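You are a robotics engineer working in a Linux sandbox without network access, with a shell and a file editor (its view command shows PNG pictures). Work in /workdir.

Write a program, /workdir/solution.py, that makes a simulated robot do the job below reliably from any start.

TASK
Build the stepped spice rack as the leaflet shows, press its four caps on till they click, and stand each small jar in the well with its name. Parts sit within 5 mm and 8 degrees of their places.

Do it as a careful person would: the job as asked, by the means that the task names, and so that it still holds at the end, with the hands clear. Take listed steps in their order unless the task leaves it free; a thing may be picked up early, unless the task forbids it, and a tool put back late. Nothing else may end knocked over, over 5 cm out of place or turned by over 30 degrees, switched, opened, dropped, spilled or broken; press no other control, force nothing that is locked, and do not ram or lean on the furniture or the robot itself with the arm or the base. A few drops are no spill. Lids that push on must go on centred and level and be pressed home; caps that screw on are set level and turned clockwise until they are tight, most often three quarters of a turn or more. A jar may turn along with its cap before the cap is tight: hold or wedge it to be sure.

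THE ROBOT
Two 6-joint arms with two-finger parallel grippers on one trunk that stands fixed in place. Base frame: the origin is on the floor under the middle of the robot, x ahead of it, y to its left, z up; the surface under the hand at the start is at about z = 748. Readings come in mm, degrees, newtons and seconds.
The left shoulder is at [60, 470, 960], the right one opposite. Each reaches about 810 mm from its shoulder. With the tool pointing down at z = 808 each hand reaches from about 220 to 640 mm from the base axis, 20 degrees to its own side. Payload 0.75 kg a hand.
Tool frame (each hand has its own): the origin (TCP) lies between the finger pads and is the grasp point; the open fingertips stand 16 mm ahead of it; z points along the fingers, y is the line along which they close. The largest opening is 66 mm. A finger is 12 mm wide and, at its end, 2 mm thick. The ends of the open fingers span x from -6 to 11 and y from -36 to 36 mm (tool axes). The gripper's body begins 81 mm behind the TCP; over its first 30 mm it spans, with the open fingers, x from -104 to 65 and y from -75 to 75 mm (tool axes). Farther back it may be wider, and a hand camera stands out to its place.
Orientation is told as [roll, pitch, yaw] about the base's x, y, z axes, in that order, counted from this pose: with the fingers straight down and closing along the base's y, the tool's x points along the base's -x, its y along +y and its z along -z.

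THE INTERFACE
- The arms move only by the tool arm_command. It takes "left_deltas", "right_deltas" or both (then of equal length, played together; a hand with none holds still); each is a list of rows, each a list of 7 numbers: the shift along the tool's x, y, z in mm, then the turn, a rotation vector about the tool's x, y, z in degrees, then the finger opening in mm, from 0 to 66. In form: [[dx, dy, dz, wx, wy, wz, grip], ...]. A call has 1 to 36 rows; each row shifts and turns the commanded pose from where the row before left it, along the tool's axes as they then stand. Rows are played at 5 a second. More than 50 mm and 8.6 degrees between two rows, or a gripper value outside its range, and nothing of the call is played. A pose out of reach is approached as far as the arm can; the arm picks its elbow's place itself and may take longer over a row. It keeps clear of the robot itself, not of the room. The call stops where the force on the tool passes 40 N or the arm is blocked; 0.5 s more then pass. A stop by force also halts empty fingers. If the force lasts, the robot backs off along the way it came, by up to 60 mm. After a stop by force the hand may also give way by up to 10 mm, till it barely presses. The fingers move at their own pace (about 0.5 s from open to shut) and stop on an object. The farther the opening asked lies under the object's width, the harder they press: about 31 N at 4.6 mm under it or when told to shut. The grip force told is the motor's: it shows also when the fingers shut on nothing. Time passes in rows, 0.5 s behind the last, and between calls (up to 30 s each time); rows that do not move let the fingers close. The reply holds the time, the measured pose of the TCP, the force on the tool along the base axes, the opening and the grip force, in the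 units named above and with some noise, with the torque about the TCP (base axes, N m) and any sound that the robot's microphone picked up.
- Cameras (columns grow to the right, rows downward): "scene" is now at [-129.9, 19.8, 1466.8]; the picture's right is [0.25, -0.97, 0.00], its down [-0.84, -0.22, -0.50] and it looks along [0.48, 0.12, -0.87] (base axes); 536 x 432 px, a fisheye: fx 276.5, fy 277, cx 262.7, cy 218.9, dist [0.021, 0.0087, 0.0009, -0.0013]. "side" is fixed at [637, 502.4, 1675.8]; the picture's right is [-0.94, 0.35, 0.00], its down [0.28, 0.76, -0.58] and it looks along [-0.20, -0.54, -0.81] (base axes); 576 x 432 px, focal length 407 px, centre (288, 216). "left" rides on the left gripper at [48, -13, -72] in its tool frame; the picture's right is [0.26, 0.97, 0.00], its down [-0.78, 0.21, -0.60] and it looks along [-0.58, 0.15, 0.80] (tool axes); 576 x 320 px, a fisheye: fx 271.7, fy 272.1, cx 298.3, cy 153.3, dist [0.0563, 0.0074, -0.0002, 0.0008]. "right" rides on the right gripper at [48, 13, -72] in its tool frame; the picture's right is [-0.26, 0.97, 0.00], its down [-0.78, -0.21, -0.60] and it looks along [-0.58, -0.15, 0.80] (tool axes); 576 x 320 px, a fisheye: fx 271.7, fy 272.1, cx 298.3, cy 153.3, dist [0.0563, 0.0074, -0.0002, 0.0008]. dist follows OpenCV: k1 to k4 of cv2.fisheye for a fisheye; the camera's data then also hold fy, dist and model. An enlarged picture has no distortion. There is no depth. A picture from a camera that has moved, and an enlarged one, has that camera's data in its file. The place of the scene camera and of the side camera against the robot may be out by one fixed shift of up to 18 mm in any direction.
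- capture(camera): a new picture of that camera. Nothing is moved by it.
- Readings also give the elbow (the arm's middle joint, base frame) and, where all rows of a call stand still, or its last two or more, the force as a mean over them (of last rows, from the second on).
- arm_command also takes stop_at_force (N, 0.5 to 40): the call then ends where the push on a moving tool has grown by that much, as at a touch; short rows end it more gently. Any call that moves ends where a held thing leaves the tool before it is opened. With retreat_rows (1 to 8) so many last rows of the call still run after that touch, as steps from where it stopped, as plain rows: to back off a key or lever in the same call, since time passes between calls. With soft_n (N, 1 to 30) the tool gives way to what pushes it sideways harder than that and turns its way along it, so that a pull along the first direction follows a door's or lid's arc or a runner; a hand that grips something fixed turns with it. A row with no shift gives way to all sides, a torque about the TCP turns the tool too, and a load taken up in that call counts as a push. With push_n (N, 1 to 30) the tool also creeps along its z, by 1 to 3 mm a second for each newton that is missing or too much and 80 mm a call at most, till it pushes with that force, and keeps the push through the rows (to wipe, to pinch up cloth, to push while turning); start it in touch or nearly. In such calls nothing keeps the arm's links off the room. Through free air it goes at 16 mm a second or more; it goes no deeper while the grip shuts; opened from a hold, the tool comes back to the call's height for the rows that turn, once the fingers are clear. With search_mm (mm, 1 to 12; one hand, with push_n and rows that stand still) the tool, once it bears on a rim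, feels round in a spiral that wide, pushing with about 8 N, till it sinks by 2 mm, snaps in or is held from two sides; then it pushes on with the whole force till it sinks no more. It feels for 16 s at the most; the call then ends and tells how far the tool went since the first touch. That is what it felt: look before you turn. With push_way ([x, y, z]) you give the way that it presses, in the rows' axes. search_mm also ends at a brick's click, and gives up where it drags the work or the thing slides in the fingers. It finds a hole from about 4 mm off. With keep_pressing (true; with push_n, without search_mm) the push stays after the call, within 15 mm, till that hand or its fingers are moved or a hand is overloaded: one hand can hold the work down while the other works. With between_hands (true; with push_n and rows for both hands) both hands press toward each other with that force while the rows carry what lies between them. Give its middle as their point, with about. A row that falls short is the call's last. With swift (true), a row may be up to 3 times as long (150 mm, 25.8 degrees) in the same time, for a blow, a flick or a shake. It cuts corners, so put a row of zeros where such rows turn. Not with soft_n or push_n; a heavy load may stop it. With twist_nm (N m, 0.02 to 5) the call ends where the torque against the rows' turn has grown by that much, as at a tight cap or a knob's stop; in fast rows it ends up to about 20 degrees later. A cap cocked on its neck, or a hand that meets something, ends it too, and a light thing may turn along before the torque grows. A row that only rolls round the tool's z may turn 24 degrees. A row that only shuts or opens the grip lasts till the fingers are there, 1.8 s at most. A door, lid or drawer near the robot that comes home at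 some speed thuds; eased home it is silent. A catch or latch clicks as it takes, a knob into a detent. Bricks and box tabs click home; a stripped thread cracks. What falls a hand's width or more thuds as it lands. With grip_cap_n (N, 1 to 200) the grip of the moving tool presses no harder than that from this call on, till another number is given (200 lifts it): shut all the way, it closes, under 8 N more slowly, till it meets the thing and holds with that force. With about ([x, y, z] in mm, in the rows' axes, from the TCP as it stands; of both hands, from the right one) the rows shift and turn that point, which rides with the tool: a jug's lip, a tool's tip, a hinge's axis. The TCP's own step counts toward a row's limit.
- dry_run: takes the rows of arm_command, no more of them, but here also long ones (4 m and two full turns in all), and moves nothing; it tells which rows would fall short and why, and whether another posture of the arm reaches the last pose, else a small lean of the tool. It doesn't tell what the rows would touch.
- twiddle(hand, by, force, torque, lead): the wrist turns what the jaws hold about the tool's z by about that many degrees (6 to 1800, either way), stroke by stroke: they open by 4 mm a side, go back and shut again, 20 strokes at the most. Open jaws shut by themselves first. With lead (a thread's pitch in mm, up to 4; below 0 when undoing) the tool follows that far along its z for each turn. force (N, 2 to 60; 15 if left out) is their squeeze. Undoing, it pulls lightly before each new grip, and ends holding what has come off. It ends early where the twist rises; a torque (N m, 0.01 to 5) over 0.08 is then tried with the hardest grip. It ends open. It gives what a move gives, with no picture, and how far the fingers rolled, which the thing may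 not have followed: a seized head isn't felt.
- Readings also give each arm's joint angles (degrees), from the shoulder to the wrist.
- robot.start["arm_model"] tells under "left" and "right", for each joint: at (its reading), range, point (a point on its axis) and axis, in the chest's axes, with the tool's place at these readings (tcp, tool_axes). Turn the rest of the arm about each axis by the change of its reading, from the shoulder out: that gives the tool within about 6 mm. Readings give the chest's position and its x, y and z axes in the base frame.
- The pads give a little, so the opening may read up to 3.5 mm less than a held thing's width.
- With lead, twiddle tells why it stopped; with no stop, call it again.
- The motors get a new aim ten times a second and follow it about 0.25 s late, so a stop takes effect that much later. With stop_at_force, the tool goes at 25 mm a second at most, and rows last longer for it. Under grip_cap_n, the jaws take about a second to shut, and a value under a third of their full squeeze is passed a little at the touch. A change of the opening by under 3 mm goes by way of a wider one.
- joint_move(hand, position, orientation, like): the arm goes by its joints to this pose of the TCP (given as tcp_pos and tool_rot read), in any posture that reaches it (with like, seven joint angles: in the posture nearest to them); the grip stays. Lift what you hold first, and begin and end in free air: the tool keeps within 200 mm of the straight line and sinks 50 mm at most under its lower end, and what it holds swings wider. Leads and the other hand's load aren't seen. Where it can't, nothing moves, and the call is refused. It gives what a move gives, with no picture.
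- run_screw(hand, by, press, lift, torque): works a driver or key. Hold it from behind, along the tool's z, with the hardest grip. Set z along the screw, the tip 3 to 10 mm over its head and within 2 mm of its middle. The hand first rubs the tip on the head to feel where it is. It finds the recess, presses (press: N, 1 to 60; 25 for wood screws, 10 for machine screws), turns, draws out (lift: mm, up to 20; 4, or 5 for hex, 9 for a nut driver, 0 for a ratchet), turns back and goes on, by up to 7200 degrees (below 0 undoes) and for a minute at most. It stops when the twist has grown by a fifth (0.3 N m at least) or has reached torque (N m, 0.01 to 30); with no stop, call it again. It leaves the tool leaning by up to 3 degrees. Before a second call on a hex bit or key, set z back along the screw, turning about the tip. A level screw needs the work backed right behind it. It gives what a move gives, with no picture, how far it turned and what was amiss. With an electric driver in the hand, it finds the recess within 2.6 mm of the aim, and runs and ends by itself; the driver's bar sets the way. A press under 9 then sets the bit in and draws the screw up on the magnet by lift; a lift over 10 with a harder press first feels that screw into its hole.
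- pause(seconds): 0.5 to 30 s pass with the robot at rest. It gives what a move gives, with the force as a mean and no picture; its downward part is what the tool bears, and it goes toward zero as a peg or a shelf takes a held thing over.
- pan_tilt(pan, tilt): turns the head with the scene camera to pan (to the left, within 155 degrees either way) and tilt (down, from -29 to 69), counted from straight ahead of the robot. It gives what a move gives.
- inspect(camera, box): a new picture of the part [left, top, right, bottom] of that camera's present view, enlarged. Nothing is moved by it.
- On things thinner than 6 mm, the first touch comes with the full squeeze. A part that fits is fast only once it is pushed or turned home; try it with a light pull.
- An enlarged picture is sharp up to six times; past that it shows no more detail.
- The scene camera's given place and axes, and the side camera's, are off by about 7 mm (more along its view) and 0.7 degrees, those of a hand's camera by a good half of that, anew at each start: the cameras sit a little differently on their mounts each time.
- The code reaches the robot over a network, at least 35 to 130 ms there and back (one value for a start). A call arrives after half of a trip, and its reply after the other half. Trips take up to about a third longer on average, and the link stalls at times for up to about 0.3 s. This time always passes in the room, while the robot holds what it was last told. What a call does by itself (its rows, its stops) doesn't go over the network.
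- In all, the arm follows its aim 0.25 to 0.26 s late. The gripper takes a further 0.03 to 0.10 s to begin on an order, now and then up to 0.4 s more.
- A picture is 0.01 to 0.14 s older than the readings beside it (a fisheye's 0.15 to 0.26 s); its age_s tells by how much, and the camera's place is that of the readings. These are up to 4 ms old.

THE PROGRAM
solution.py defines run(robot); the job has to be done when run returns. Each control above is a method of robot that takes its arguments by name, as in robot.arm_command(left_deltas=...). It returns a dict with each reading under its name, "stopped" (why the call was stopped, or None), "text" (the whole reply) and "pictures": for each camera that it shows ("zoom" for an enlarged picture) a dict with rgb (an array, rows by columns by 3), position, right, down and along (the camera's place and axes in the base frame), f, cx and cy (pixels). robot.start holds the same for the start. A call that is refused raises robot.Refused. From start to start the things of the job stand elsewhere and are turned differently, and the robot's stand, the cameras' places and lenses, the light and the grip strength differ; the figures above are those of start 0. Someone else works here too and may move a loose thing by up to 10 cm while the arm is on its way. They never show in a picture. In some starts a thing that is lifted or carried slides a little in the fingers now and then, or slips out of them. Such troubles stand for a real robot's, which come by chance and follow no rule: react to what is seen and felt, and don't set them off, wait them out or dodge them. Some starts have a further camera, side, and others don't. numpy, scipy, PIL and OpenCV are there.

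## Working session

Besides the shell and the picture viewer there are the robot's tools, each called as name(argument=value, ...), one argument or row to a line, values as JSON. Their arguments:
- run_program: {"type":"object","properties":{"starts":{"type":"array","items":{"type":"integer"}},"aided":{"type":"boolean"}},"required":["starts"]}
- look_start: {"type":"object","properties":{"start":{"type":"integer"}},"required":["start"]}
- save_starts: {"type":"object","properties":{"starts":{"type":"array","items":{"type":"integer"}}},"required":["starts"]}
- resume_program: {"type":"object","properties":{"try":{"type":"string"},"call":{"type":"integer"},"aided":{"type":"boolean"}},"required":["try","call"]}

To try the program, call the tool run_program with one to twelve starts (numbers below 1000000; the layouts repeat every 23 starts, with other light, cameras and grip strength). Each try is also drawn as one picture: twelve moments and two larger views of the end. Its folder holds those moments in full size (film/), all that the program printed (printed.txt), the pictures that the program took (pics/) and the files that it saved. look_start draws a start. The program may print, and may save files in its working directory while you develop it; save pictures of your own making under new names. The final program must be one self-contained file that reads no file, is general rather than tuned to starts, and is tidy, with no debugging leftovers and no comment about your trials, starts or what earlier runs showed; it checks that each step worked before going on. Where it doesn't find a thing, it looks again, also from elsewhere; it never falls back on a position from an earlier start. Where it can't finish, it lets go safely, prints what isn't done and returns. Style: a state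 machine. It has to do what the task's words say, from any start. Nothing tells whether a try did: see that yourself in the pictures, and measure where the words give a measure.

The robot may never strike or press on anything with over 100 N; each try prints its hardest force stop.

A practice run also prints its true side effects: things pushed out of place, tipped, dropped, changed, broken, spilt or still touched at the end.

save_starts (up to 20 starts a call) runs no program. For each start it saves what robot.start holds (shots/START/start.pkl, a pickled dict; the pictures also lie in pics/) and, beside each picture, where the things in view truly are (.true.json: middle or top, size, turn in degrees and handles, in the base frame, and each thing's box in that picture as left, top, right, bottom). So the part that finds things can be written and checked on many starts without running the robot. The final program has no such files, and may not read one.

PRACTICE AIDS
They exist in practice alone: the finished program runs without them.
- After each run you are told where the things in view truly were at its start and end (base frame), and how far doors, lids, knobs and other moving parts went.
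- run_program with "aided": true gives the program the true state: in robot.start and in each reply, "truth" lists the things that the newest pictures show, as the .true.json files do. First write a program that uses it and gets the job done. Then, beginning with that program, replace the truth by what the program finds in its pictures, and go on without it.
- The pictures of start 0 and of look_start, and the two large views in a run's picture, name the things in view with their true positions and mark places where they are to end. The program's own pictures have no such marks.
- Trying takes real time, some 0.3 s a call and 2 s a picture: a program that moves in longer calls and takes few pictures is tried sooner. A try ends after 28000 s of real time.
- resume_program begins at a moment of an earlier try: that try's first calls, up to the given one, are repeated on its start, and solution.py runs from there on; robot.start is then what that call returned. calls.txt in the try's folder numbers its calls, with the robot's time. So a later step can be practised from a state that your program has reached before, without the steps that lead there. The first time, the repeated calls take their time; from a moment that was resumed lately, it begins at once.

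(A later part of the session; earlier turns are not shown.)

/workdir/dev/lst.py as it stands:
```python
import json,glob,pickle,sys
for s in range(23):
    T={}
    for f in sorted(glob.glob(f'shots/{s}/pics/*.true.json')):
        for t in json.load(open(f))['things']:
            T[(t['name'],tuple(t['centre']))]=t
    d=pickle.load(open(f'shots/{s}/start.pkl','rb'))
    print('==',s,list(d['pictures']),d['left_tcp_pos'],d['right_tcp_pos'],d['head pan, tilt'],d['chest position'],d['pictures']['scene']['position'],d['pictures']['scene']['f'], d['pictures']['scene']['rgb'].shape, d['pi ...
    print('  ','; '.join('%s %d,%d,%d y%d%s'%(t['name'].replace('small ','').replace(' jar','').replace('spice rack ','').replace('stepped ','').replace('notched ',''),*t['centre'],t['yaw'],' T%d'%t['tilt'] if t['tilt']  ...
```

```bash
cd /workdir/dev/parts; cat p57_finder.py; cat ../lib.py ../sub.py ../lg.sh ../par.sh ../t36.py
```

```text
# ----------------------------------------------------------------------------------------------
# Finding and naming the parts
# ----------------------------------------------------------------------------------------------

BENCH_LOW, BENCH_HIGH = np.array([200.0, -680.0]), np.array([850.0, 680.0])
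TABLE_LOW, TABLE_HIGH = np.array([-200.0, -610.0]), np.array([380.0, 610.0])
PALETTE = {"salt": (203, 199, 209), "paprika": (134, 37, 31), "dill": (80, 113, 53),
           "turmeric": (196, 160, 31), "pepper": (39, 36, 36), "cinnamon": (91, 54, 35),
           "poppy": (65, 91, 129), "curry": (183, 100, 29), "sumac": (85, 42, 75),
           "rose": (205, 133, 152)}
WELLS = {"light shelf": ("salt", "paprika", "dill", "turmeric", "pepper"),
         "dark shelf": ("cinnamon", "poppy", "curry", "sumac", "rose")}
STOCK = {"plinth": ["plinth"], "leaflet": ["leaflet"], "shelf": list(WELLS), "rail": ["rail"],
         "side": ["side"] * 2, "jar": list(PALETTE), "cap": ["cap"] * 4}


def disc(radius, count=40):
    """Points spread evenly over a disc in the x-y plane."""
    number = np.arange(count) + 0.5
    return radius * np.sqrt(number / count)[:, None] * np.c_[np.cos(2.4 * number),
                                                             np.sin(2.4 * number), 0.0 * number]


def colour_at(views, points, bodies, percentile=50):
    """The median colour of the points in the view that sees most of them, or None."""
    seen, view = max(((v.sees(points, bodies, -1.0), v) for v in views), key=lambda s: s[0].sum())
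    if seen.sum() < 4:
        return None
    return np.percentile(view.sample(view.rgb, view.project(points[seen])), percentile, axis=0)


def colour_gap(colour, expected):
    """Squared difference of hue and, more leniently, of brightness; about 1 for a fair match."""
    gap = np.log((np.asarray(colour) + 12.0) / (np.asarray(expected) + 12.0))
    return ((gap - gap.mean()) ** 2).sum() / 0.15**2 + gap.mean() ** 2 / 0.45**2


def resting_poses(kind):
    """The ways in which a part may rest at x = y = 0 on the board."""
    def turned(rest, first, last, step):
        return [flat_pose(0, 0, BOARD_TOP, yaw) @ rest for yaw in np.arange(first, last, step)]

    def on_side(radius, height):
        return pose((-height / 2, 0, radius), rotation((0, 90, 0)))

    upright = np.eye(4)
    if kind == "shelf":
        return [rest for roll in (-9, 0, 9)
                for rest in turned(pose((0, 0, -abs(roll) / 3), rotation((0, roll, 0))), 0, 180, 3)]
    if kind == "rail":
        return turned(upright, 0, 180, 2)
    if kind == "jar":
        return turned(upright, 0, 1, 1) + turned(on_side(JAR_RADIUS, JAR_HEIGHT), 0, 360, 7.5)
    if kind == "cap":
        return turned(upright, 0, 1, 1) + turned(on_side(CAP_RADIUS, CAP_HEIGHT), 0, 360, 30)
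    if kind == "side":
        return turned(upright, 0, 360, 4)
    return turned(upright, -30, 30, 1.5)


def level_under(board, point):
    """Height of the board or the table at a point."""
    inside = (np.abs(place(inverse(board.frame), point)[..., :2]) < BOARD_HALF).all(axis=-1)
    return np.where(inside, BOARD_TOP, TABLE_TOP)


def find_board(views):
    """Finds the board and the plinth, and sets the views' camera right by their known sizes."""
    plan, found = Plan(views, BENCH_LOW, BENCH_HIGH), []
    for kind, yaws in (("plinth", np.arange(-15, 16, 1.5)), ("board", np.arange(-8, 8.1, 0.5))):
        rises = [found[0].position[2]] if found else BOARD_TOP + np.arange(-18.0, 31.0, 6.0)
        rests = [flat_pose(0, 0, z, yaw) for z in rises for yaw in yaws]
        found.append(Part(kind, plan.search(SHAPES[kind], rests, (330, -220), (720, 220), 1,
                                            pieces=80)[0]))
    for thing in found + views:
        thing.frame = shifted(thing.frame, (0, 0, BOARD_TOP - rises[0]))
    unknowns = [Unknown(views, spread(6.0, 0.6))]
    unknowns += [Unknown(part, spread((5, 5, 0), (0, 0, 0.7))) for part in found]
    fit = Fit(views, found, unknowns).run(4000)
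    return found[1] if min(fit.support(part)[0] for part in found) > 0.4 else None


def label_contrast(view, frame, parts):
    """How much brighter the middle of the plinth's face toward -x is than the rest, or None."""
    middle, ends = (place(frame, [(-88.5, way * y, z) for y in ys for way in (1, -1)
                                  for z in (4, 7, 10, 13, 16)])
                    for ys in (range(2, 46, 4), range(60, 150, 10)))
    label, plain = colour_at([view], middle, parts, 70), colour_at([view], ends, parts)
    height = length(np.subtract(*view.project(place(frame, [(-88, 0, 0), (-88, 0, PLINTH_HEIGHT)]))))
    if label is None or plain is None or height < 10.0:
        return None
    return math.log((label[1] + 2.0) / (plain[1] + 2.0))


class Finder:
    """Looks for parts that are not yet known, in pictures taken from one place."""

    ENOUGH = {"plinth": 0.65, "leaflet": 0.45, "side": 0.62, "shelf": 0.7, "rail": 0.65,
              "jar": 0.55, "cap": 0.5}

    def __init__(self, views, known, witnesses=(), low=BENCH_LOW, high=BENCH_HIGH):
        self.views = list(views) + [view for view in witnesses if view not in views]
        self.known = list(known)
        self.board = next(part for part in known if part.kind == "board")
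        self.low = np.maximum(low, self.board.position[:2] + TABLE_LOW)
        self.high = np.minimum(high, self.board.position[:2] + TABLE_HIGH)
        self.plan = Plan(views, self.low - 160.0, self.high + 160.0)
        for part in known:
            if part is not self.board:
                self.cover(part)

    def cover(self, part):
        """Small and printed parts are blanked out, lest their edges be taken for another part."""
        self.plan.cover(part, wholly=part.kind in ("leaflet", "shelf", "jar", "cap"))

    def seeing(self, part):
        corners = place(part.frame, np.vstack(part.shape.corners()))
        return [view for view in self.views if view.inside(view.project(corners), -20.0).any()
                and length(part.middle - view.position) < 2.0 * view.focal[0]]

    def settle(self, part):
        """Fits a part's pose to the pictures; tells how well its outline is borne out."""
        views = self.seeing(part)
        if not views:
            return 0.0
        if part.kind == "shelf":
            along_ray = np.r_[10.0 * unit(part.middle - self.plan.eye), 0.0, 0.0, 0.0]
            scatter = np.c_[own_spread(part.frame, 3.0, (1.5, 5.0, 1.0)), along_ray]
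        elif part.kind == "rail":
            scatter = own_spread(part.frame, (2.5, 10.0, 0.5), (0.0, 0.0, 1.2))
        else:
            scatter = part.doubt((2.5, 2.5, 0.5), (0.0, 0.0, 6.0 if part.round else 1.2))[1]
        fit = Fit(views, [part], [Unknown(part, scatter, part.middle)], self.known)
        share, count = fit.run(0 if part.round else 300).support()
        if part.kind == "shelf" and share > 0.5:
            self.bring_to_rest(part)
            fit = Fit(views, [part], [Unknown(part, scatter[:, :6] / 2, part.middle)], self.known)
            share, count = fit.run(0).support()
        return share * count / (count + 3.0)

    def bring_to_rest(self, part):
        """Slides a part along the line of sight until it touches the board or the table."""
        ray = (part.middle - self.plan.eye) / (self.plan.eye[2] - part.middle[2])
        for _ in range(3):
            points = place(part.frame, box_points(*part.shape.bounds(), 7.0))
            gap = np.percentile(points[:, 2] - level_under(self.board, points), 1.0)
            part.frame = shifted(part.frame, 0.8 * gap * ray)

    def colour(self, part, points, hidden_by_itself=True):
        bodies = self.known + [part] * hidden_by_itself
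        return colour_at(self.views, place(part.frame, points), bodies)

    def facing(self, part, radius, heights):
        """Points on the wall of a round part that face the camera."""
        eye = place(inverse(part.frame), self.plan.eye)
        angles = math.atan2(eye[1], eye[0]) + np.linspace(-0.6, 0.6, 5)
        return np.array([(radius * math.cos(a), radius * math.sin(a), z)
                         for a in angles for z in heights])

    def misfits(self, part):
        """For each name that the part might have, how badly its colours fit; 1 is fair."""
        if part.kind == "cap":
            colour = self.colour(part, self.facing(part, CAP_RADIUS, (4, 7, 10, 13)))
            return {} if colour is None else {"cap": colour_gap(np.maximum(colour, 28), (28,) * 3)}
        if part.kind == "jar":
            gain, glare = (0.36, 6.0) if part.upright else (0.45, 20.0)
            seen = [(self.colour(part, self.facing(part, 19.0, range(8, 45, 8))), gain, glare)]
            if part.upright:
                seen.append((self.colour(part, disc(15.0) + (0, 0, JAR_HEIGHT)), 1.0, 0.0))
            seen = [entry for entry in seen if entry[0] is not None]
            return {name: np.mean([colour_gap(colour, gain * np.array(tint) + glare)
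                                   for colour, gain, glare in seen])
                    for name, tint in PALETTE.items() if seen}
        if part.kind == "shelf":
            return self.read_wells(part)
        return {part.kind: 0.0}

    def read_wells(self, shelf):
        """Tells the shelves apart by their labels, and turns the first name to the left."""
        colours = [self.colour(shelf, disc(12.0) + (0, well * WELL_PITCH, SHELF_THICKNESS))
                   for well in range(2, -3, -1)]
        seen = [well for well, colour in enumerate(colours) if colour is not None]
        if len(seen) < 3:
            return {}
        found = np.array([colours[well] for well in seen])
        found = (found - found.mean(axis=1, keepdims=True) * 0.6)
        options = []
        for (name, wells), way in itertools.product(WELLS.items(), (1, -1)):
            printed = np.array([PALETTE[spice] for spice in wells[::way]], float)[seen]
            printed = (printed - printed.mean(axis=1, keepdims=True) * 0.6)
            likeness = unit((found - found.mean(axis=0)).ravel()) @ unit(
                (printed - printed.mean(axis=0)).ravel())
            options.append((likeness, name, way))
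        likeness, name, way = max(options)
        shelf.note = np.round(sorted(o[0] for o in options)[2:], 2)
        if way < 0:
            shelf.frame = shelf.frame @ flat_pose(0, 0, 0, 180)
        return {name: (1.0 - likeness) / 0.15}

    def candidates(self, kind, count):
        """Parts of a kind wherever the edges suggest one, on the board or on the table."""
        low = self.low + (kind == "leaflet") * np.array([2 * BOARD_HALF[0], 0.0])
        pitch, pieces = (3.0, 24) if kind in ("jar", "cap") else (4.0, 50)
        frames = self.plan.search(SHAPES[kind], resting_poses(kind), low, self.high, count, pitch,
                                  pieces)
        return [part for frame in frames for part in self.levels(kind, frame)]

    def levels(self, kind, frame):
        """The parts, on the board or on the table, that look like one at this pose."""
        lowest = place(frame, np.vstack(SHAPES[kind].corners()))[:, 2].min()
        if kind == "cap" and lean_of(frame) > 30.0:
            yield from self.levels(kind, flat_pose(*place(frame, SHAPES[kind].middle)[:2], lowest, 0))
        ray = (frame[:3, 3] - self.plan.eye) / (self.plan.eye[2] - frame[2, 3])
        for level in (BOARD_TOP, TABLE_TOP):
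            rise = level - (lowest if kind != "shelf" else frame[2, 3])
            part = Part(kind, shifted(frame, -rise * ray))
            if level in level_under(self.board, part.middle + disc(8.0, 8)):
                yield part

    def merit(self, part, names):
        share = self.settle(part) - 0.6 * max(0.7 - self.plan.open_share(part), 0.0)
        if share < 0.35 or any(part.overlaps(other) for other in self.known):
            return 0.0
        part.misfits = self.misfits(part)
        misfit = min([value for name, value in part.misfits.items() if name in names], default=50)
        part.why = share, misfit
        unlikely = part.kind == "cap" and not part.upright
        return share - 0.05 * max(misfit - 1.5, 0.0) - 0.1 * unlikely

    def choose(self, candidates, names):
        """Takes the best candidates that agree with each other, up to one for each name."""
        found, rated = [], [(self.merit(part, names), part) for part in candidates]
        while rated and len(found) < len(names):
            merit, part = max(rated, key=lambda entry: entry[0])
            part.merit = merit  # DEV
            if merit < self.ENOUGH[part.kind]:
                break
            found.append(part)
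            self.known.append(part)
            self.cover(part)
            rated = [(self.merit(other, names) if length(other.middle - part.middle) < 130.0
                      else merit, other) for merit, other in rated
                     if merit > 0.0 and other is not part]
        self.rest = sorted(rated, key=lambda e: -e[0])[:2]  # DEV
        if found:
            costs = [[part.misfits.get(name, 50.0) for name in names] for part in found]
            for row, column in zip(*linear_sum_assignment(np.sqrt(costs))):
                found[row].name = names[column]
        return found

    def find(self, kind, names):
        return self.choose(self.candidates(kind, 12 + 5 * len(names)), names)
"""dev: all parts in one namespace"""
import glob as _g, os as _o
for _f in sorted(_g.glob('/workdir/dev/parts/p*.py')):
    exec(compile(open(_f).read(), _f, 'exec'), globals())
def sub(p,*pairs):
    p='/workdir/dev/parts/'+p; s=open(p).read()
    for a,b in pairs:
        if isinstance(a,tuple):
            i=s.index(a[0]); a=s[i:s.index(a[1],i)] if a[1] else s[i:]
        assert s.count(a)==1,(p,a,s.count(a)); s=s.replace(a,b)
    open(p,'w').write(s)
#!/bin/bash
# short log: lg.sh run_start [from-pattern]
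sed -n "/${2:-^front}/,\$p" /workdir/runs/$1/log.txt | grep -vE '^   look|^     near|^\[(fetch|carry|release|choose|press)|  width' | cut -c1-200
#!/bin/bash
# par.sh script args... : splits args over two processes
export OMP_NUM_THREADS=1 OPENBLAS_NUM_THREADS=1
s=$1; shift; a=(); b=(); i=0
for x in "$@"; do if (( i%2 )); then b+=($x); else a+=($x); fi; i=$((i+1)); done
python3 $s "${a[@]}" >/tmp/a.txt 2>&1 &
python3 $s "${b[@]}" >/tmp/b.txt 2>&1
wait; cat /tmp/a.txt /tmp/b.txt
from exp import *
import sys
# replays the looks of one fetch+insert by pictures only
def nextpic(hand):
    R=CUR[0]
    while not (CUR[1]+1 in R.P and R.P[CUR[1]+1].endswith(hand+'.png')): CUR[1]+=1
def one(run,call):
    B,name=replay(run,call); W=B.world; B.choose(); arm,part=B.arm,B.part; part.frame=B.transfer.start
    for w in (0,1):
        nextpic(arm.hand); arm.width=B.transfer.grasp.width+16
        W.look(arm,[part.doubt((3,3,.7),(0,0,5*part.round))],B.head_box(part) if w==0 else None)
    arm.held=part; arm.grasp=inverse(part.frame)@arm.tool; arm.width=B.transfer.grasp.width-1.5; g0=arm.grasp.copy()
    spin=inverse(W.one('plinth').frame@B.seat.frame)@B.transfer.end; S=B.socket=Socket(B.seat,W.rack(),spin)
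    for w in (0,1):
        nextpic(arm.hand); B.weigh_up(S.doubts(),S.rivals() if w else ()); print('   miss',S.miss(part.frame),'moved in tool',rel(np.eye(4),inverse(arm.grasp))[:3]-inverse(g0)[:3,3])
    return B
if __name__=='__main__':
  for a in sys.argv[1:]:
    r,c=a.split(','); one('024_start'+r,int(c))
```

```bash
cd /workdir; python3 dev/lst.py; bash dev/lg.sh 024_start22 | head -150
```

```text
== 0 ['scene', 'right', 'left', 'side'] [288.0, 9.8, 1040.0] [434.3, -366.5, 1028.9] [14.5, 60.1] [0.2, -0.0, 960.0] [-129.9   19.8 1466.8] 276.5 (432, 536, 3) 271.7 (320, 576, 3)
   dark shelf 537,336,767 y-11; light shelf 490,210,767 y0; rail 490,143,770 y0; cinnamon 598,-538,768 y-180 T90; curry 472,-296,795 y-166; dill 337,-137,795 y-169; paprika 345,-324,795 y-6; pepper 681,-483,783 y-95; poppy 505,-534,783 y42; rose 515,-393,795 y163; salt 710,-348,783 y-72; sumac 326,-439,795 y131; turmeric 550,-280,795 y-81; plinth 550,-60,770 y-90; side 385,-150,822 y180; side 385,30,822 y180
== 1 ['scene', 'right', 'left', 'side'] [385.3, 160.1, 974.4] [314.4, -160.5, 1034.4] [-14.9, 40.0] [-0.0, 0.0, 959.9] [-105.5  -27.  1499.4] 276.5 (432, 536, 3) 271.7 (320, 576, 3)
   dark shelf 491,481,767 y-11; light shelf 453,348,767 y0; rail 453,281,770 y0; cinnamon 522,-140,795 y112; curry 598,-308,795 y105; dill 455,-203,795 y3; paprika 620,-225,795 y-132; pepper 371,-305,795 y55; poppy 516,-216,795 y-99; rose 370,-395,783 y-14; salt 506,-382,783 y-123; sumac 596,-381,783 y-46; turmeric 287,65,795 y-44; plinth 514,78,770 y-90; side 349,167,822 y-180; side 350,-13,822 y-180
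== 2 ['scene', 'right', 'left', 'side'] [324.9, 138.6, 1016.8] [372.0, -239.8, 1060.1] [-4.6, 51.5] [-0.1, 0.0, 960.1] [-115.4   -7.4 1479.5] 276.5 (432, 536, 3) 271.7 (320, 576, 3)
   dark shelf 527,481,765 y6 T13; light shelf 490,310,767 y0; rail 490,243,770 y0; cinnamon 701,-255,783 y-94; curry 425,-302,795 y-86; dill 352,-386,795 y-44; paprika 550,-367,795 y48; pepper 621,-253,795 y-135; poppy 715,-337,783 y120; rose 509,-450,783 y159; salt 425,-61,795 y-4; sumac 638,-180,795 y139; turmeric 328,-57,795 y80; plinth 550,40,770 y-90; side 385,-50,822 y-180; side 385,130,822 y-180
== 3 ['scene', 'right', 'left', 'side'] [348.1, 51.2, 972.9] [337.7, -357.6, 997.3] [-8.1, 27.7] [0.2, -0.2, 960.0] [ -93.7  -16.1 1523.1] 276.5 (432, 536, 3) 271.7 (320, 576, 3)
   dark shelf 485,418,766 y26 T6; light shelf 498,245,767 y-1; rail 497,178,770 y-1; cinnamon 619,-247,795 y-109; curry 346,-324,795 y81; dill 589,-512,768 y-1 T90; paprika 427,-528,783 y-16; pepper 730,-466,768 y46 T90; poppy 622,-326,795 y-134; rose 311,-471,783 y-139; salt 333,-156,795 y-9; sumac 428,-313,795 y-172; turmeric 410,-245,795 y50; plinth 553,-26,770 y-91; side 386,-113,822 y179; side 390,67,822 y179
== 4 ['scene', 'right', 'left', 'side'] [322.9, 144.1, 1055.9] [335.0, -109.0, 1021.7] [17.6, 33.8] [0.0, 0.0, 960.0] [-101.7   33.4 1511.1] 276.5 (432, 536, 3) 271.7 (320, 576, 3)
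   dark shelf 477,532,765 y173 T12; light shelf 440,360,767 y0; rail 440,293,770 y0; cinnamon 526,-272,795 y155; curry 498,-122,795 y-130; dill 446,-400,768 y1 T90; paprika 365,-188,795 y-171; pepper 372,-48,795 y-90; poppy 289,-78,795 y-144; rose 361,-394,768 y-1 T90; salt 354,-260,795 y-175; sumac 298,-231,795 y4; turmeric 657,-243,783 y-159; plinth 500,90,770 y-90; side 335,0,822 y-180; side 335,180,822 y-180
== 5 ['scene', 'right', 'left', 'side'] [321.3, 145.7, 1026.0] [270.4, -100.0, 1074.9] [-15.0, 42.7] [-0.1, -0.1, 959.9] [-108.1  -26.4 1494.6] 276.5 (432, 536, 3) 271.7 (320, 576, 3)
   dark shelf 526,396,767 y6; light shelf 490,310,767 y0; rail 490,243,770 y0; cinnamon 577,-169,795 y129; curry 577,-435,783 y160; dill 413,-342,795 y-163; paprika 410,-218,795 y178; pepper 386,-438,783 y-122; poppy 611,-246,795 y126; rose 724,-404,768 y77 T90; salt 623,-313,795 y-23; sumac 483,-323,795 y-64; turmeric 508,-415,783 y-135; plinth 550,40,770 y-90; side 385,-50,822 y-180; side 385,130,822 y-180
== 6 ['scene', 'right', 'left', 'side'] [332.2, 120.1, 1027.3] [365.0, -201.6, 1009.1] [17.0, 68.8] [0.1, 0.0, 960.1] [-144.4   19.1 1455.8] 276.5 (432, 536, 3) 271.7 (320, 576, 3)
   dark shelf 441,497,767 y-3; light shelf 440,360,767 y0; rail 440,293,770 y0; cinnamon 535,-403,768 y-4 T90; curry 437,-384,783 y68; dill 526,-109,795 y169; paprika 348,-388,768 y180 T90; pepper 277,47,795 y-84; poppy 678,-215,768 y-91 T90; rose 646,-281,783 y-78; salt 278,-91,795 y69; sumac 531,-198,795 y129; turmeric 433,-209,795 y-115; plinth 500,90,770 y-90; side 335,0,822 y-180; side 335,180,822 y-180
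== 7 ['scene', 'right', 'left', 'side'] [351.4, 26.9, 1007.0] [371.9, -343.5, 1027.5] [1.9, 55.8] [0.0, -0.1, 960.1] [-121.1    2.8 1473. ] 276.5 (432, 536, 3) 271.7 (320, 576, 3)
   dark shelf 475,385,766 y-150 T6; light shelf 490,210,767 y0; rail 490,143,770 y0; cinnamon 709,-354,783 y104; curry 690,-419,783 y-128; dill 610,-555,768 y-180 T90; paprika 499,-546,783 y-103; pepper 551,-426,795 y-97; poppy 579,-295,795 y120; rose 447,-554,768 y-177 T90; salt 422,-279,795 y177; sumac 362,-416,795 y109; turmeric 326,-170,795 y-91; plinth 550,-60,770 y-90; side 385,-150,822 y-180; side 385,30,822 y-180
== 8 ['scene', 'right', 'left', 'side'] [338.6, 99.7, 996.2] [356.2, -217.6, 1069.3] [-10.4, 32.5] [-0.0, 0.0, 960.1] [ -97.4  -20.  1513.7] 276.5 (432, 536, 3) 271.7 (320, 576, 3)
   dark shelf 474,415,767 y-170; light shelf 490,310,767 y0; rail 490,243,770 y0; cinnamon 592,-321,795 y-131; curry 476,-376,795 y79; dill 622,-419,783 y37; paprika 559,-171,795 y16; pepper 354,-422,783 y-66; poppy 699,-375,783 y-65; rose 548,-435,783 y146; salt 470,-444,783 y93; sumac 697,-283,783 y-139; turmeric 459,-187,795 y-95; plinth 550,40,770 y-90; side 385,-50,822 y-180; side 385,130,822 y-180
== 9 ['scene', 'right', 'left', 'side'] [346.8, 63.6, 1021.9] [359.5, -211.9, 998.4] [-10.7, 49.3] [0.0, -0.0, 959.9] [-114.   -17.6 1483.1] 276.5 (432, 536, 3) 271.7 (320, 576, 3)
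   dark shelf 484,352,767 y1; light shelf 485,262,767 y1; rail 487,195,770 y1; cinnamon 626,-225,795 y-107; curry 449,-544,783 y0; dill 686,-453,783 y180; paprika 627,-299,795 y-98; pepper 615,-499,768 y-179 T90; poppy 512,-292,795 y-78; rose 691,-344,783 y-67; salt 530,-462,783 y70; sumac 511,-378,795 y-169; turmeric 327,-60,795 y119; plinth 551,-6,770 y-89; side 384,80,822 y-179; side 388,-100,822 y-179
== 10 ['scene', 'right', 'left', 'side'] [351.8, 0.8, 972.6] [339.3, -323.9, 1075.8] [-10.1, 55.6] [-0.1, 0.1, 960.0] [-122.   -15.1 1473.3] 276.5 (432, 536, 3) 271.7 (320, 576, 3)
   dark shelf 548,365,767 y22; light shelf 484,209,767 y0; rail 484,142,770 y0; cinnamon 471,-430,795 y-145; curry 403,-295,795 y105; dill 320,-478,795 y-116; paprika 498,-265,795 y106; pepper 322,-67,795 y-101; poppy 673,-337,783 y-93; rose 545,-561,768 y176 T90; salt 368,-388,795 y-179; sumac 550,-435,795 y-155; turmeric 502,-350,795 y-167; plinth 543,-62,770 y-90; side 377,-151,822 y180; side 378,29,822 y180
== 11 ['scene', 'right', 'left', 'side'] [267.2, 110.8, 1080.5] [358.5, -213.5, 1032.6] [17.4, 53.5] [0.0, -0.0, 959.9] [-121.8   26.6 1476.6] 276.5 (432, 536, 3) 271.7 (320, 576, 3)
   dark shelf 447,536,763 y-177 T13; light shelf 450,377,767 y-170; rail 486,293,770 y0; cinnamon 408,-172,795 y173; curry 511,-289,795 y163; dill 345,-146,795 y-155; paprika 377,-389,783 y-8; pepper 620,-150,795 y50; poppy 494,-388,783 y4; rose 595,-306,795 y-8; salt 362,-247,795 y109; sumac 675,-315,783 y45; turmeric 696,-167,783 y-135; plinth 544,90,770 y-90; side 379,1,822 y180; side 380,180,822 y180
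== 12 ['scene', 'right', 'left', 'side'] [335.8, 107.1, 1029.1] [382.6, -165.1, 975.2] [20.5, 39.4] [0.0, 0.0, 960.1] [-108.    37.  1500.6] 276.5 (432, 536, 3) 271.7 (320, 576, 3)
   dark shelf 540,450,767 y0; light shelf 540,360,767 y0; rail 540,293,770 y0; cinnamon 695,-370,783 y81; curry 686,-306,795 y-78; dill 399,-224,795 y131; paprika 421,-378,783 y14; pepper 474,-195,795 y28; poppy 602,-271,795 y-18; rose 387,-310,795 y-29; salt 360,-379,783 y97; sumac 581,-372,783 y119; turmeric 486,-303,795 y-82; plinth 618,96,770 y96; side 435,0,822 y-180; side 435,180,822 y-180
== 13 ['scene', 'right', 'left', 'side'] [351.3, 19.2, 972.4] [415.8, -380.4, 1094.9] [-13.4, 34.6] [0.0, 0.1, 960.0] [-100.2  -25.4 1509.6] 276.5 (432, 536, 3) 271.7 (320, 576, 3)
   dark shelf 440,350,767 y0; light shelf 440,260,767 y0; rail 440,193,770 y0; cinnamon 520,-388,795 y57; curry 421,-414,795 y-173; dill 515,-503,768 y1 T90; paprika 507,-320,795 y149; pepper 354,-258,795 y-10; poppy 585,-502,768 y-2 T90; rose 665,-266,783 y-86; salt 504,-212,795 y-145; sumac 667,-342,783 y-36; turmeric 398,-333,795 y129; plinth 500,-10,770 y-90; side 335,-100,822 y-180; side 335,80,822 y-180
== 14 ['scene', 'right', 'left', 'side'] [284.4, 49.9, 1059.5] [305.8, -176.0, 1085.9] [-10.6, 35.4] [-0.0, 0.0, 960.1] [ -99.7  -20.1 1508. ] 276.5 (432, 536, 3) 271.7 (320, 576, 3)
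   dark shelf 606,518,767 y155; light shelf 529,364,767 y0; rail 530,297,770 y0; cinnamon 635,-123,795 y117; curry 511,-272,795 y-52; dill 499,-382,783 y-5; paprika 402,-320,795 y-135; pepper 541,-192,795 y100; poppy 584,-269,795 y139; rose 761,-189,783 y91; salt 727,-295,783 y106; sumac 586,-392,783 y128; turmeric 544,-112,795 y131; plinth 591,95,770 y-90; side 425,184,822 y-180; side 427,4,822 y-180
== 15 ['scene', 'right', 'left', 'side'] [333.8, 114.0, 1042.8] [331.3, -120.1, 1007.5] [17.8, 51.0] [0.1, 0.2, 960.1] [-118.9   28.2 1480.5] 276.5 (432, 536, 3) 271.7 (320, 576, 3)
   dark shelf 511,452,767 y177; light shelf 440,360,767 y0; rail 440,293,770 y0; cinnamon 542,-200,795 y37; curry 395,-296,795 y32; dill 353,-126,795 y2; paprika 566,-362,783 y136; pepper 494,-297,795 y101; poppy 490,-125,795 y-105; rose 333,-373,783 y-179; salt 641,-318,783 y11; sumac 570,-278,795 y-81; turmeric 672,-178,768 y92 T90; plinth 490,99,770 y85; side 335,0,822 y180; side 335,180,822 y180
== 16 ['scene', 'right', 'left', 'side'] [283.7, 49.3, 1039.6] [359.0, -212.6, 1050.4] [15.2, 68.8] [0.0, -0.1, 959.9] [-143.9   17.1 1455.8] 276.5 (432, 536, 3) 271.7 (320, 576, 3)
   dark shelf 540,400,767 y0; light shelf 540,310,767 y0; rail 540,243,770 y0; cinnamon 745,-235,783 y-35; curry 509,-373,795 y96; dill 516,-312,795 y-76; paprika 606,-427,783 y134; pepper 584,-314,795 y-84; poppy 372,-438,783 y-121; rose 536,-435,783 y-151; salt 476,-185,795 y118; sumac 701,-386,795 y-20; turmeric 644,-228,795 y1; plinth 600,40,770 y-90; side 435,-50,822 y-180; side 435,130,822 y-180
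== 17 ['scene', 'right', 'left', 'side'] [346.6, 63.5, 973.8] [357.0, -216.6, 1053.2] [-13.0, 67.7] [0.0, 0.0, 960.0] [-141.5  -15.1 1456.9] 276.5 (432, 536, 3) 271.7 (320, 576, 3)
   dark shelf 453,425,767 y-160; light shelf 449,269,767 y-1; rail 448,202,770 y-1; cinnamon 650,-477,768 y44 T90; curry 287,-250,795 y-105; dill 416,-488,783 y138; paprika 599,-231,795 y178; pepper 305,-497,783 y-37; poppy 408,-210,795 y-82; rose 536,-324,795 y164; salt 319,-333,795 y86; sumac 606,-334,795 y-114; turmeric 513,-483,783 y78; plinth 505,-2,770 y-91; side 338,-89,822 y179; side 341,91,822 y179
== 18 ['scene', 'right', 'left', 'side'] [335.8, 108.6, 974.4] [354.0, -221.0, 1068.1] [19.2, 40.9] [0.1, -0.0, 960.0] [-108.6   34.3 1497.9] 276.5 (432, 536, 3) 271.7 (320, 576, 3)
   dark shelf 438,526,766 y143 T6; light shelf 440,360,767 y0; rail 440,293,770 y0; cinnamon 518,-114,795 y-39; curry 291,36,795 y19; dill 501,-212,795 y164; paprika 429,-388,783 y-170; pepper 368,-321,795 y-9; poppy 655,-264,783 y-163; rose 288,-179,795 y-121; salt 552,-277,795 y-138; sumac 359,-262,795 y103; turmeric 285,-56,795 y-132; plinth 500,90,770 y-90; side 335,0,822 y-180; side 335,180,822 y-180
== 19 ['scene', 'right', 'left', 'side'] [335.8, 106.9, 1005.2] [309.8, -169.0, 1081.2] [-12.7, 34.2] [-0.2, -0.0, 960.0] [ -99.5  -24.2 1510.4] 276.5 (432, 536, 3) 271.7 (320, 576, 3)
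   dark shelf 581,502,767 y-171; light shelf 553,348,767 y-2; rail 552,281,770 y-2; cinnamon 393,-206,795 y-12; curry 533,-224,795 y128; dill 557,-148,795 y115; paprika 595,-422,783 y116; pepper 451,-286,795 y-142; poppy 671,-381,783 y146; rose 372,-137,795 y-9; salt 462,-410,768 y-2 T90; sumac 687,-235,795 y2; turmeric 533,-417,783 y178; plinth 606,76,770 y-92; side 438,-9,822 y178; side 443,171,822 y178
== 20 ['scene', 'right', 'left', 'side'] [350.2, 34.8, 1014.7] [374.2, -360.9, 999.8] [-1.8, 38.2] [-0.1, 0.0, 960.2] [-100.4   -3.4 1502.7] 276.5 (432, 536, 3) 271.7 (320, 576, 3)
   dark shelf 412,410,767 y178; light shelf 546,274,767 y178; rail 424,195,770 y-178; cinnamon 650,-376,783 y56; curry 472,-382,795 y-17; dill 275,-227,795 y-68; paprika 500,-306,795 y-84; pepper 332,-315,795 y-10; poppy 668,-300,783 y104; rose 551,-437,795 y177; salt 289,-82,795 y-104; sumac 279,-480,783 y-136; turmeric 424,-234,795 y46; plinth 500,-10,770 y-90; side 335,-100,822 y-180; side 335,80,822 y-180
== 21 ['scene', 'right', 'left', 'side'] [386.0, 156.9, 973.9] [324.7, -137.6, 1019.7] [-19.7, 41.9] [-0.1, 0.0, 960.0] [-109.9  -34.9 1496. ] 276.5 (432, 536, 3) 271.7 (320, 576, 3)
   dark shelf 540,483,766 y-136 T5; light shelf 493,307,767 y0; rail 493,240,770 y0; cinnamon 500,-454,768 y180 T90; curry 410,-447,768 y179 T90; dill 315,-416,783 y95; paprika 421,-248,795 y-94; pepper 509,-204,795 y-168; poppy 549,-290,795 y177; rose 651,-239,795 y128; salt 346,-209,795 y176; sumac 597,-371,795 y50; turmeric 579,-199,795 y144; plinth 552,37,770 y-90; side 386,-52,822 y180; side 387,128,822 y180
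== 22 ['scene', 'right', 'left', 'side'] [344.7, 70.4, 1012.3] [402.2, -269.0, 1061.8] [19.3, 50.2] [0.0, -0.0, 959.7] [-118.7   30.9 1481.7] 276.5 (432, 536, 3) 271.7 (320, 576, 3)
   dark shelf 490,400,767 y0; light shelf 490,310,767 y0; rail 490,243,770 y0; cinnamon 397,-351,795 y-26; curry 670,-410,783 y170; dill 491,-313,795 y77; paprika 583,-367,795 y110; pepper 697,-310,783 y-71; poppy 349,-278,795 y177; rose 473,-182,795 y149; salt 427,14,795 y175; sumac 413,-437,783 y55; turmeric 326,-52,795 y-2; plinth 550,40,770 y-90; side 385,-50,822 y-180; side 385,130,822 y-180
front [0.27 0.36]
missing {'jar': ['curry']}
STEP left side cost 5.1 [('left', 534.0, 165.0)] grasp [17.  0. 59.] tilt 10
  before closing [ 1.29 -0.66 -0.89  0.02 -0.02 -0.64]
[insert call 57 t 189 cpu 159 real 535]
  hover miss 0 [[-1.3, 0.4, -0.9], [-1.2, 0.3, -0.7]]
  hover miss 0 [[-1.2, 0.2, -0.9], [-1.1, 0.2, -0.7]]
  felt [[0.5, 0.5, 5.2], [0.5, 0.6, 5.4]]
  IN? True [[0.3, 0.2, 4.4], [0.3, 0.1, 5.8]]
  sunk [[0.8, -0.4, -1.6], [0.8, -0.3, -2.0]]
  STAYS [[0.8, 0.6, 1.2], [0.8, 0.6, -1.0]]
STEP right side cost 8.8 [('right', 531.0, -125.0)] grasp [14.  0. 59.] tilt 20
  before closing [ 0.96 -0.05  2.69  0.17 -0.16 -0.24]
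[insert call 80 t 240 cpu 174 real 648]
  hover miss 1 [[-1.5, 0.9, -4.0], [-1.4, 0.4, -3.0]]
  hover miss 1 [[-0.2, -1.1, -2.8], [-0.1, -0.7, -2.3]]
  felt [[-0.0, 0.2, 5.3], [-0.0, -0.9, 4.9]]
  IN? True [[-0.4, -0.4, 4.9], [-0.4, -0.3, 5.3]]
  sunk [[-0.1, -0.6, -0.4], [-0.1, -0.2, -0.8]]
  STAYS [[0.7, 0.1, 0.9], [0.7, 0.2, -0.3]]
STEP light shelf cost 5.9 [('left', 490.0, 20.0)] grasp [ 0. 58. 21.] tilt 10
  before closing [-0.51  0.41  0.56 -0.16 -0.41  0.02]
[insert call 102 t 279 cpu 179 real 738]
  hover miss 1 [[0.8, -0.3, -0.6], [0.4, 0.5, -0.5]]
  felt [[-0.3, -0.6, 15.6], [0.0, 0.1, 15.8]]
  IN? True [[-0.7, 0.3, 15.2], [0.5, 0.8, 16.0]]
  sunk [[0.0, -0.3, -0.2], [0.9, 0.1, 0.2]]
  STAYS [[-1.0, -0.5, 0.6], [0.8, 0.2, -0.1]]
STEP dark shelf cost 11.9 [('left', 553.0, 20.0)] grasp [ 0. 98. 21.] tilt 10
  before closing [ 1.57  0.48  0.6  -0.08 -0.09 -0.01]
[insert call 122 t 313 cpu 185 real 822]
  hover miss 0 [[-0.1, 0.9, -0.5], [0.3, 1.6, -0.6]]
  hover miss 0 [[-0.4, 0.1, -3.0], [0.3, 0.7, -3.8]]
  felt [[-0.5, 0.4, 15.0], [-0.6, 1.0, 14.3]]
  IN? True [[-1.2, 0.7, 15.0], [-0.6, 1.0, 14.5]]
  sunk [[0.1, -2.2, -0.5], [0.5, -1.9, 2.0]]
  STAYS [[-0.7, 0.4, 0.5], [-0.2, 0.6, -0.2]]
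STEP left cap of the light shelf cost 12.3 [('right', 322.0, -13.0), ('left', 491.0, 165.0)] grasp [ 4.  0. 22.] tilt 10
  before closing [-0.09  0.14 -0.37  0.03  0.11 -0.3 ]
STEP left cap of the light shelf cost 5.4 [('left', 491.0, 165.0)] grasp [ 2.  0. 23.] tilt 10
  before closing [ 1.93 -1.93 -0.19  0.21  0.04 -0.18]
[insert call 158 t 386 cpu 197 real 972]
  hover miss 0 [[0.6, 1.2, -0.2]]
  hover miss 0 [[0.6, 0.5, -0.6]]
  felt [[1.3, -0.3, 0.7]]
  IN? True [[0.9, 0.5, 0.8]]
  STAYS [[1.1, 0.3, 0.1]]
PRESS left cap of the light shelf left 1.9953538322234822e-06 {}
   TEXT heard: snap
  press 6.0 [ 0.38  0.42 -0.11] [ 6.8 -5.3 10.9]
STEP right cap of the light shelf cost 5.5 [('right', 489.0, -125.0)] grasp [ 2.  0. 23.] tilt 10
[lose call 175 t 411 cpu 199 real 1022]
[search call 175 t 411 cpu 199 real 1022]
STEP right cap of the light shelf cost 5.5 [('right', 489.0, -125.0)] grasp [ 2.  0. 23.] tilt 10
  before closing [ 1.92 -1.11  0.58 -0.01  0.29 -0.05]
[insert call 196 t 444 cpu 211 real 1094]
  hover miss 0 [[-0.0, -0.1, -0.4]]
  felt [[0.8, 1.6, 7.2]]
  IN? True [[0.9, -0.2, 0.8]]
  STAYS [[0.9, 0.6, -0.8]]
PRESS right cap of the light shelf right 0.11173087320252442 {'snap': 1}
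   TEXT heard: snap
  press 6.0 [-0.18  0.1  -3.93] [-1.5 -1.1  7.4]
STEP left cap of the dark shelf cost 13.0 [('right', 322.0, -13.0), ('left', 555.0, 164.0)] grasp [ 4.  0. 22.] tilt 10
  before closing [ 0.36  0.23 -0.33 -0.08  0.03 -0.14]
STEP left cap of the dark shelf cost 5.4 [('left', 555.0, 164.0)] grasp [ 2.  0. 23.] tilt 10
  before closing [ 2.07 -0.99  0.35  0.05  0.05  0.23]
[insert call 233 t 506 cpu 217 real 1216]
  hover miss 0 [[0.0, 0.9, -1.4]]
  hover miss 0 [[-0.4, -0.2, -0.9]]
  felt [[1.9, -0.1, 0.5]]
  IN? True [[1.6, 0.6, 0.5]]
  STAYS [[0.2, 0.8, 0.2]]
PRESS left cap of the dark shelf left 0.11126294299744101 {'snap': 2}
  press 6.0 [0.21 0.57 0.53] [-12.8   8.7   5.9]
   TEXT heard: snap
  press 13.0 [ 0.32  0.49 -0.39] [12.1 -8.2 12.2]
STEP right cap of the dark shelf cost 5.9 [('right', 552.0, -125.0)] grasp [ 0.  0. 23.] tilt 20
  before closing [-0.01 -0.84  1.05 -0.31 -0.13  0.35]
[insert call 256 t 543 cpu 220 real 1294]
  hover miss 0 [[0.5, -0.2, -0.2]]
  felt [[1.1, -0.1, 1.3]]
  IN? True [[1.1, -0.0, 0.4]]
  STAYS [[0.5, -0.2, -0.6]]
PRESS right cap of the dark shelf right 0.7177901748951702 {'snap': 3}
   TEXT heard: snap
  press 6.0 [-0.69 -0.8  -1.99] [-9.  -5.7  4.2]
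STEP rail cost 9.6 [('left', 596.0, 19.0)] grasp [ -0. 107.  23.] tilt 40
  before closing [-0.5  -0.65 -1.06 -0.33  0.15  0.02]
[insert call 279 t 588 cpu 226 real 1384]
  hover miss 0 [[0.2, -0.3, -9.4], [1.1, 1.0, -11.3]]
  felt [[1.3, -3.6, 7.8], [1.1, -2.2, 12.1]]
  IN? True [[1.4, -1.1, 9.3], [5.3, 0.2, -3.0]]
[insert call 287 t 619 cpu 243 real 1484]
  hover miss 1 [[0.7, -0.0, -0.6], [-0.2, 0.7, -1.1]]
  felt [[-0.1, -0.1, 1.0], [-0.3, 0.6, 1.3]]
  IN? True [[0.2, -0.3, 1.2], [0.8, 0.6, 0.7]]
  sunk [[1.2, -2.9, -1.1], [0.5, -2.0, 3.6]]
  STAYS [[-1.3, -0.4, 1.4], [0.8, 0.4, 0.1]]
STEP rose jar cost 5.5 [('right', 553.0, -82.0)] grasp [-1.  0. 73.] tilt 30
  before closing [-0.12  0.26 -0.09 -0.11  0.1   0.21]
[insert call 308 t 681 cpu 269 real 1627]
  hover miss 0 [[-0.2, -0.4, -1.4]]
  felt [[0.5, 1.6, 1.9]]
  IN? True [[1.4, -1.5, 2.2]]
  STAYS [[0.4, 1.3, 1.9]]
STEP sumac jar cost 6.7 [('right', 554.0, -32.0)] grasp [-3.  0. 73.] tilt 40
  before closing [-0.4  -1.11  0.46 -0.1  -0.02  0.19]
[insert call 323 t 709 cpu 274 real 1690]
  hover miss 0 [[0.5, -0.8, -0.5]]
  hover miss 0 [[1.0, -0.6, -1.0]]
  felt [[0.4, 0.3, 2.0]]
  IN? True [[2.1, 2.1, 0.5]]
  STAYS [[-1.0, 0.7, 0.7]]
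STEP curry jar cost 13.1 [('right', 347.0, 11.0), ('left', 555.0, 17.0)] grasp [ 1.  0. 73.] tilt 30
  before closing [-0.82  2.23  0.01 -0.15  0.05 -0.26]
STEP curry jar cost 5.8 [('left', 555.0, 17.0)] grasp [-1.  0. 73.] tilt 30
  before closing [ 1.83 -0.25 -1.03 -0.05 -0.08 -0.29]
[insert call 355 t 774 cpu 283 real 1818]
  hover miss 0 [[-0.6, -0.0, -2.9]]
  felt [[0.1, -2.1, 2.9]]
  IN? True [[-0.6, -1.9, 3.3]]
[insert call 360 t 786 cpu 287 real 1853]
  hover miss 0 [[1.1, 0.3, -0.0]]
  hover miss 0 [[-0.1, 0.4, -2.0]]
  felt [[1.7, -1.5, 7.1]]
  IN? True [[2.7, -2.4, 8.9]]
[insert call 366 t 798 cpu 290 real 1888]
  hover miss 0 [[0.6, -1.0, -1.1]]
  hover miss 0 [[0.1, -0.9, 4.3]]
  felt [[3.3, -3.4, 9.6]]
  IN? True [[2.9, -3.1, 9.1]]
[insert call 372 t 810 cpu 294 real 1924]
  hover miss 0 [[0.3, -0.9, 0.3]]
  hover miss 0 [[-0.2, -0.4, -0.9]]
  felt [[1.9, -3.2, 9.2]]
  IN? True [[-0.1, -2.1, 8.3]]
[insert call 378 t 823 cpu 298 real 1966]
[recover call 378 t 823 cpu 298 real 1966]
STEP curry jar cost 5.6 [('left', 555.0, 20.0)] grasp [-1.  0. 73.] tilt 30
  before closing [ 1.73  0.76  0.64 -0.2  -0.04 -0.36]
[insert call 394 t 846 cpu 301 real 2020]
  hover miss 0 [[-0.3, -1.4, -0.6]]
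  hover miss 0 [[-1.5, 0.5, -2.4]]
  felt [[0.6, -2.5, 1.9]]
  IN? True [[-2.2, -2.1, 2.2]]
  STAYS [[-1.1, -0.2, 2.0]]
STEP poppy jar cost 12.0 [('right', 347.0, 11.0), ('left', 555.0, 69.0)] grasp [ 3.  0. 73.] tilt 30
  before closing [-0.04 -0.56  0.87 -0.3  -0.04  0.05]
STEP poppy jar cost 5.4 [('left', 555.0, 69.0)] grasp [-1.  0. 73.] tilt 30
```

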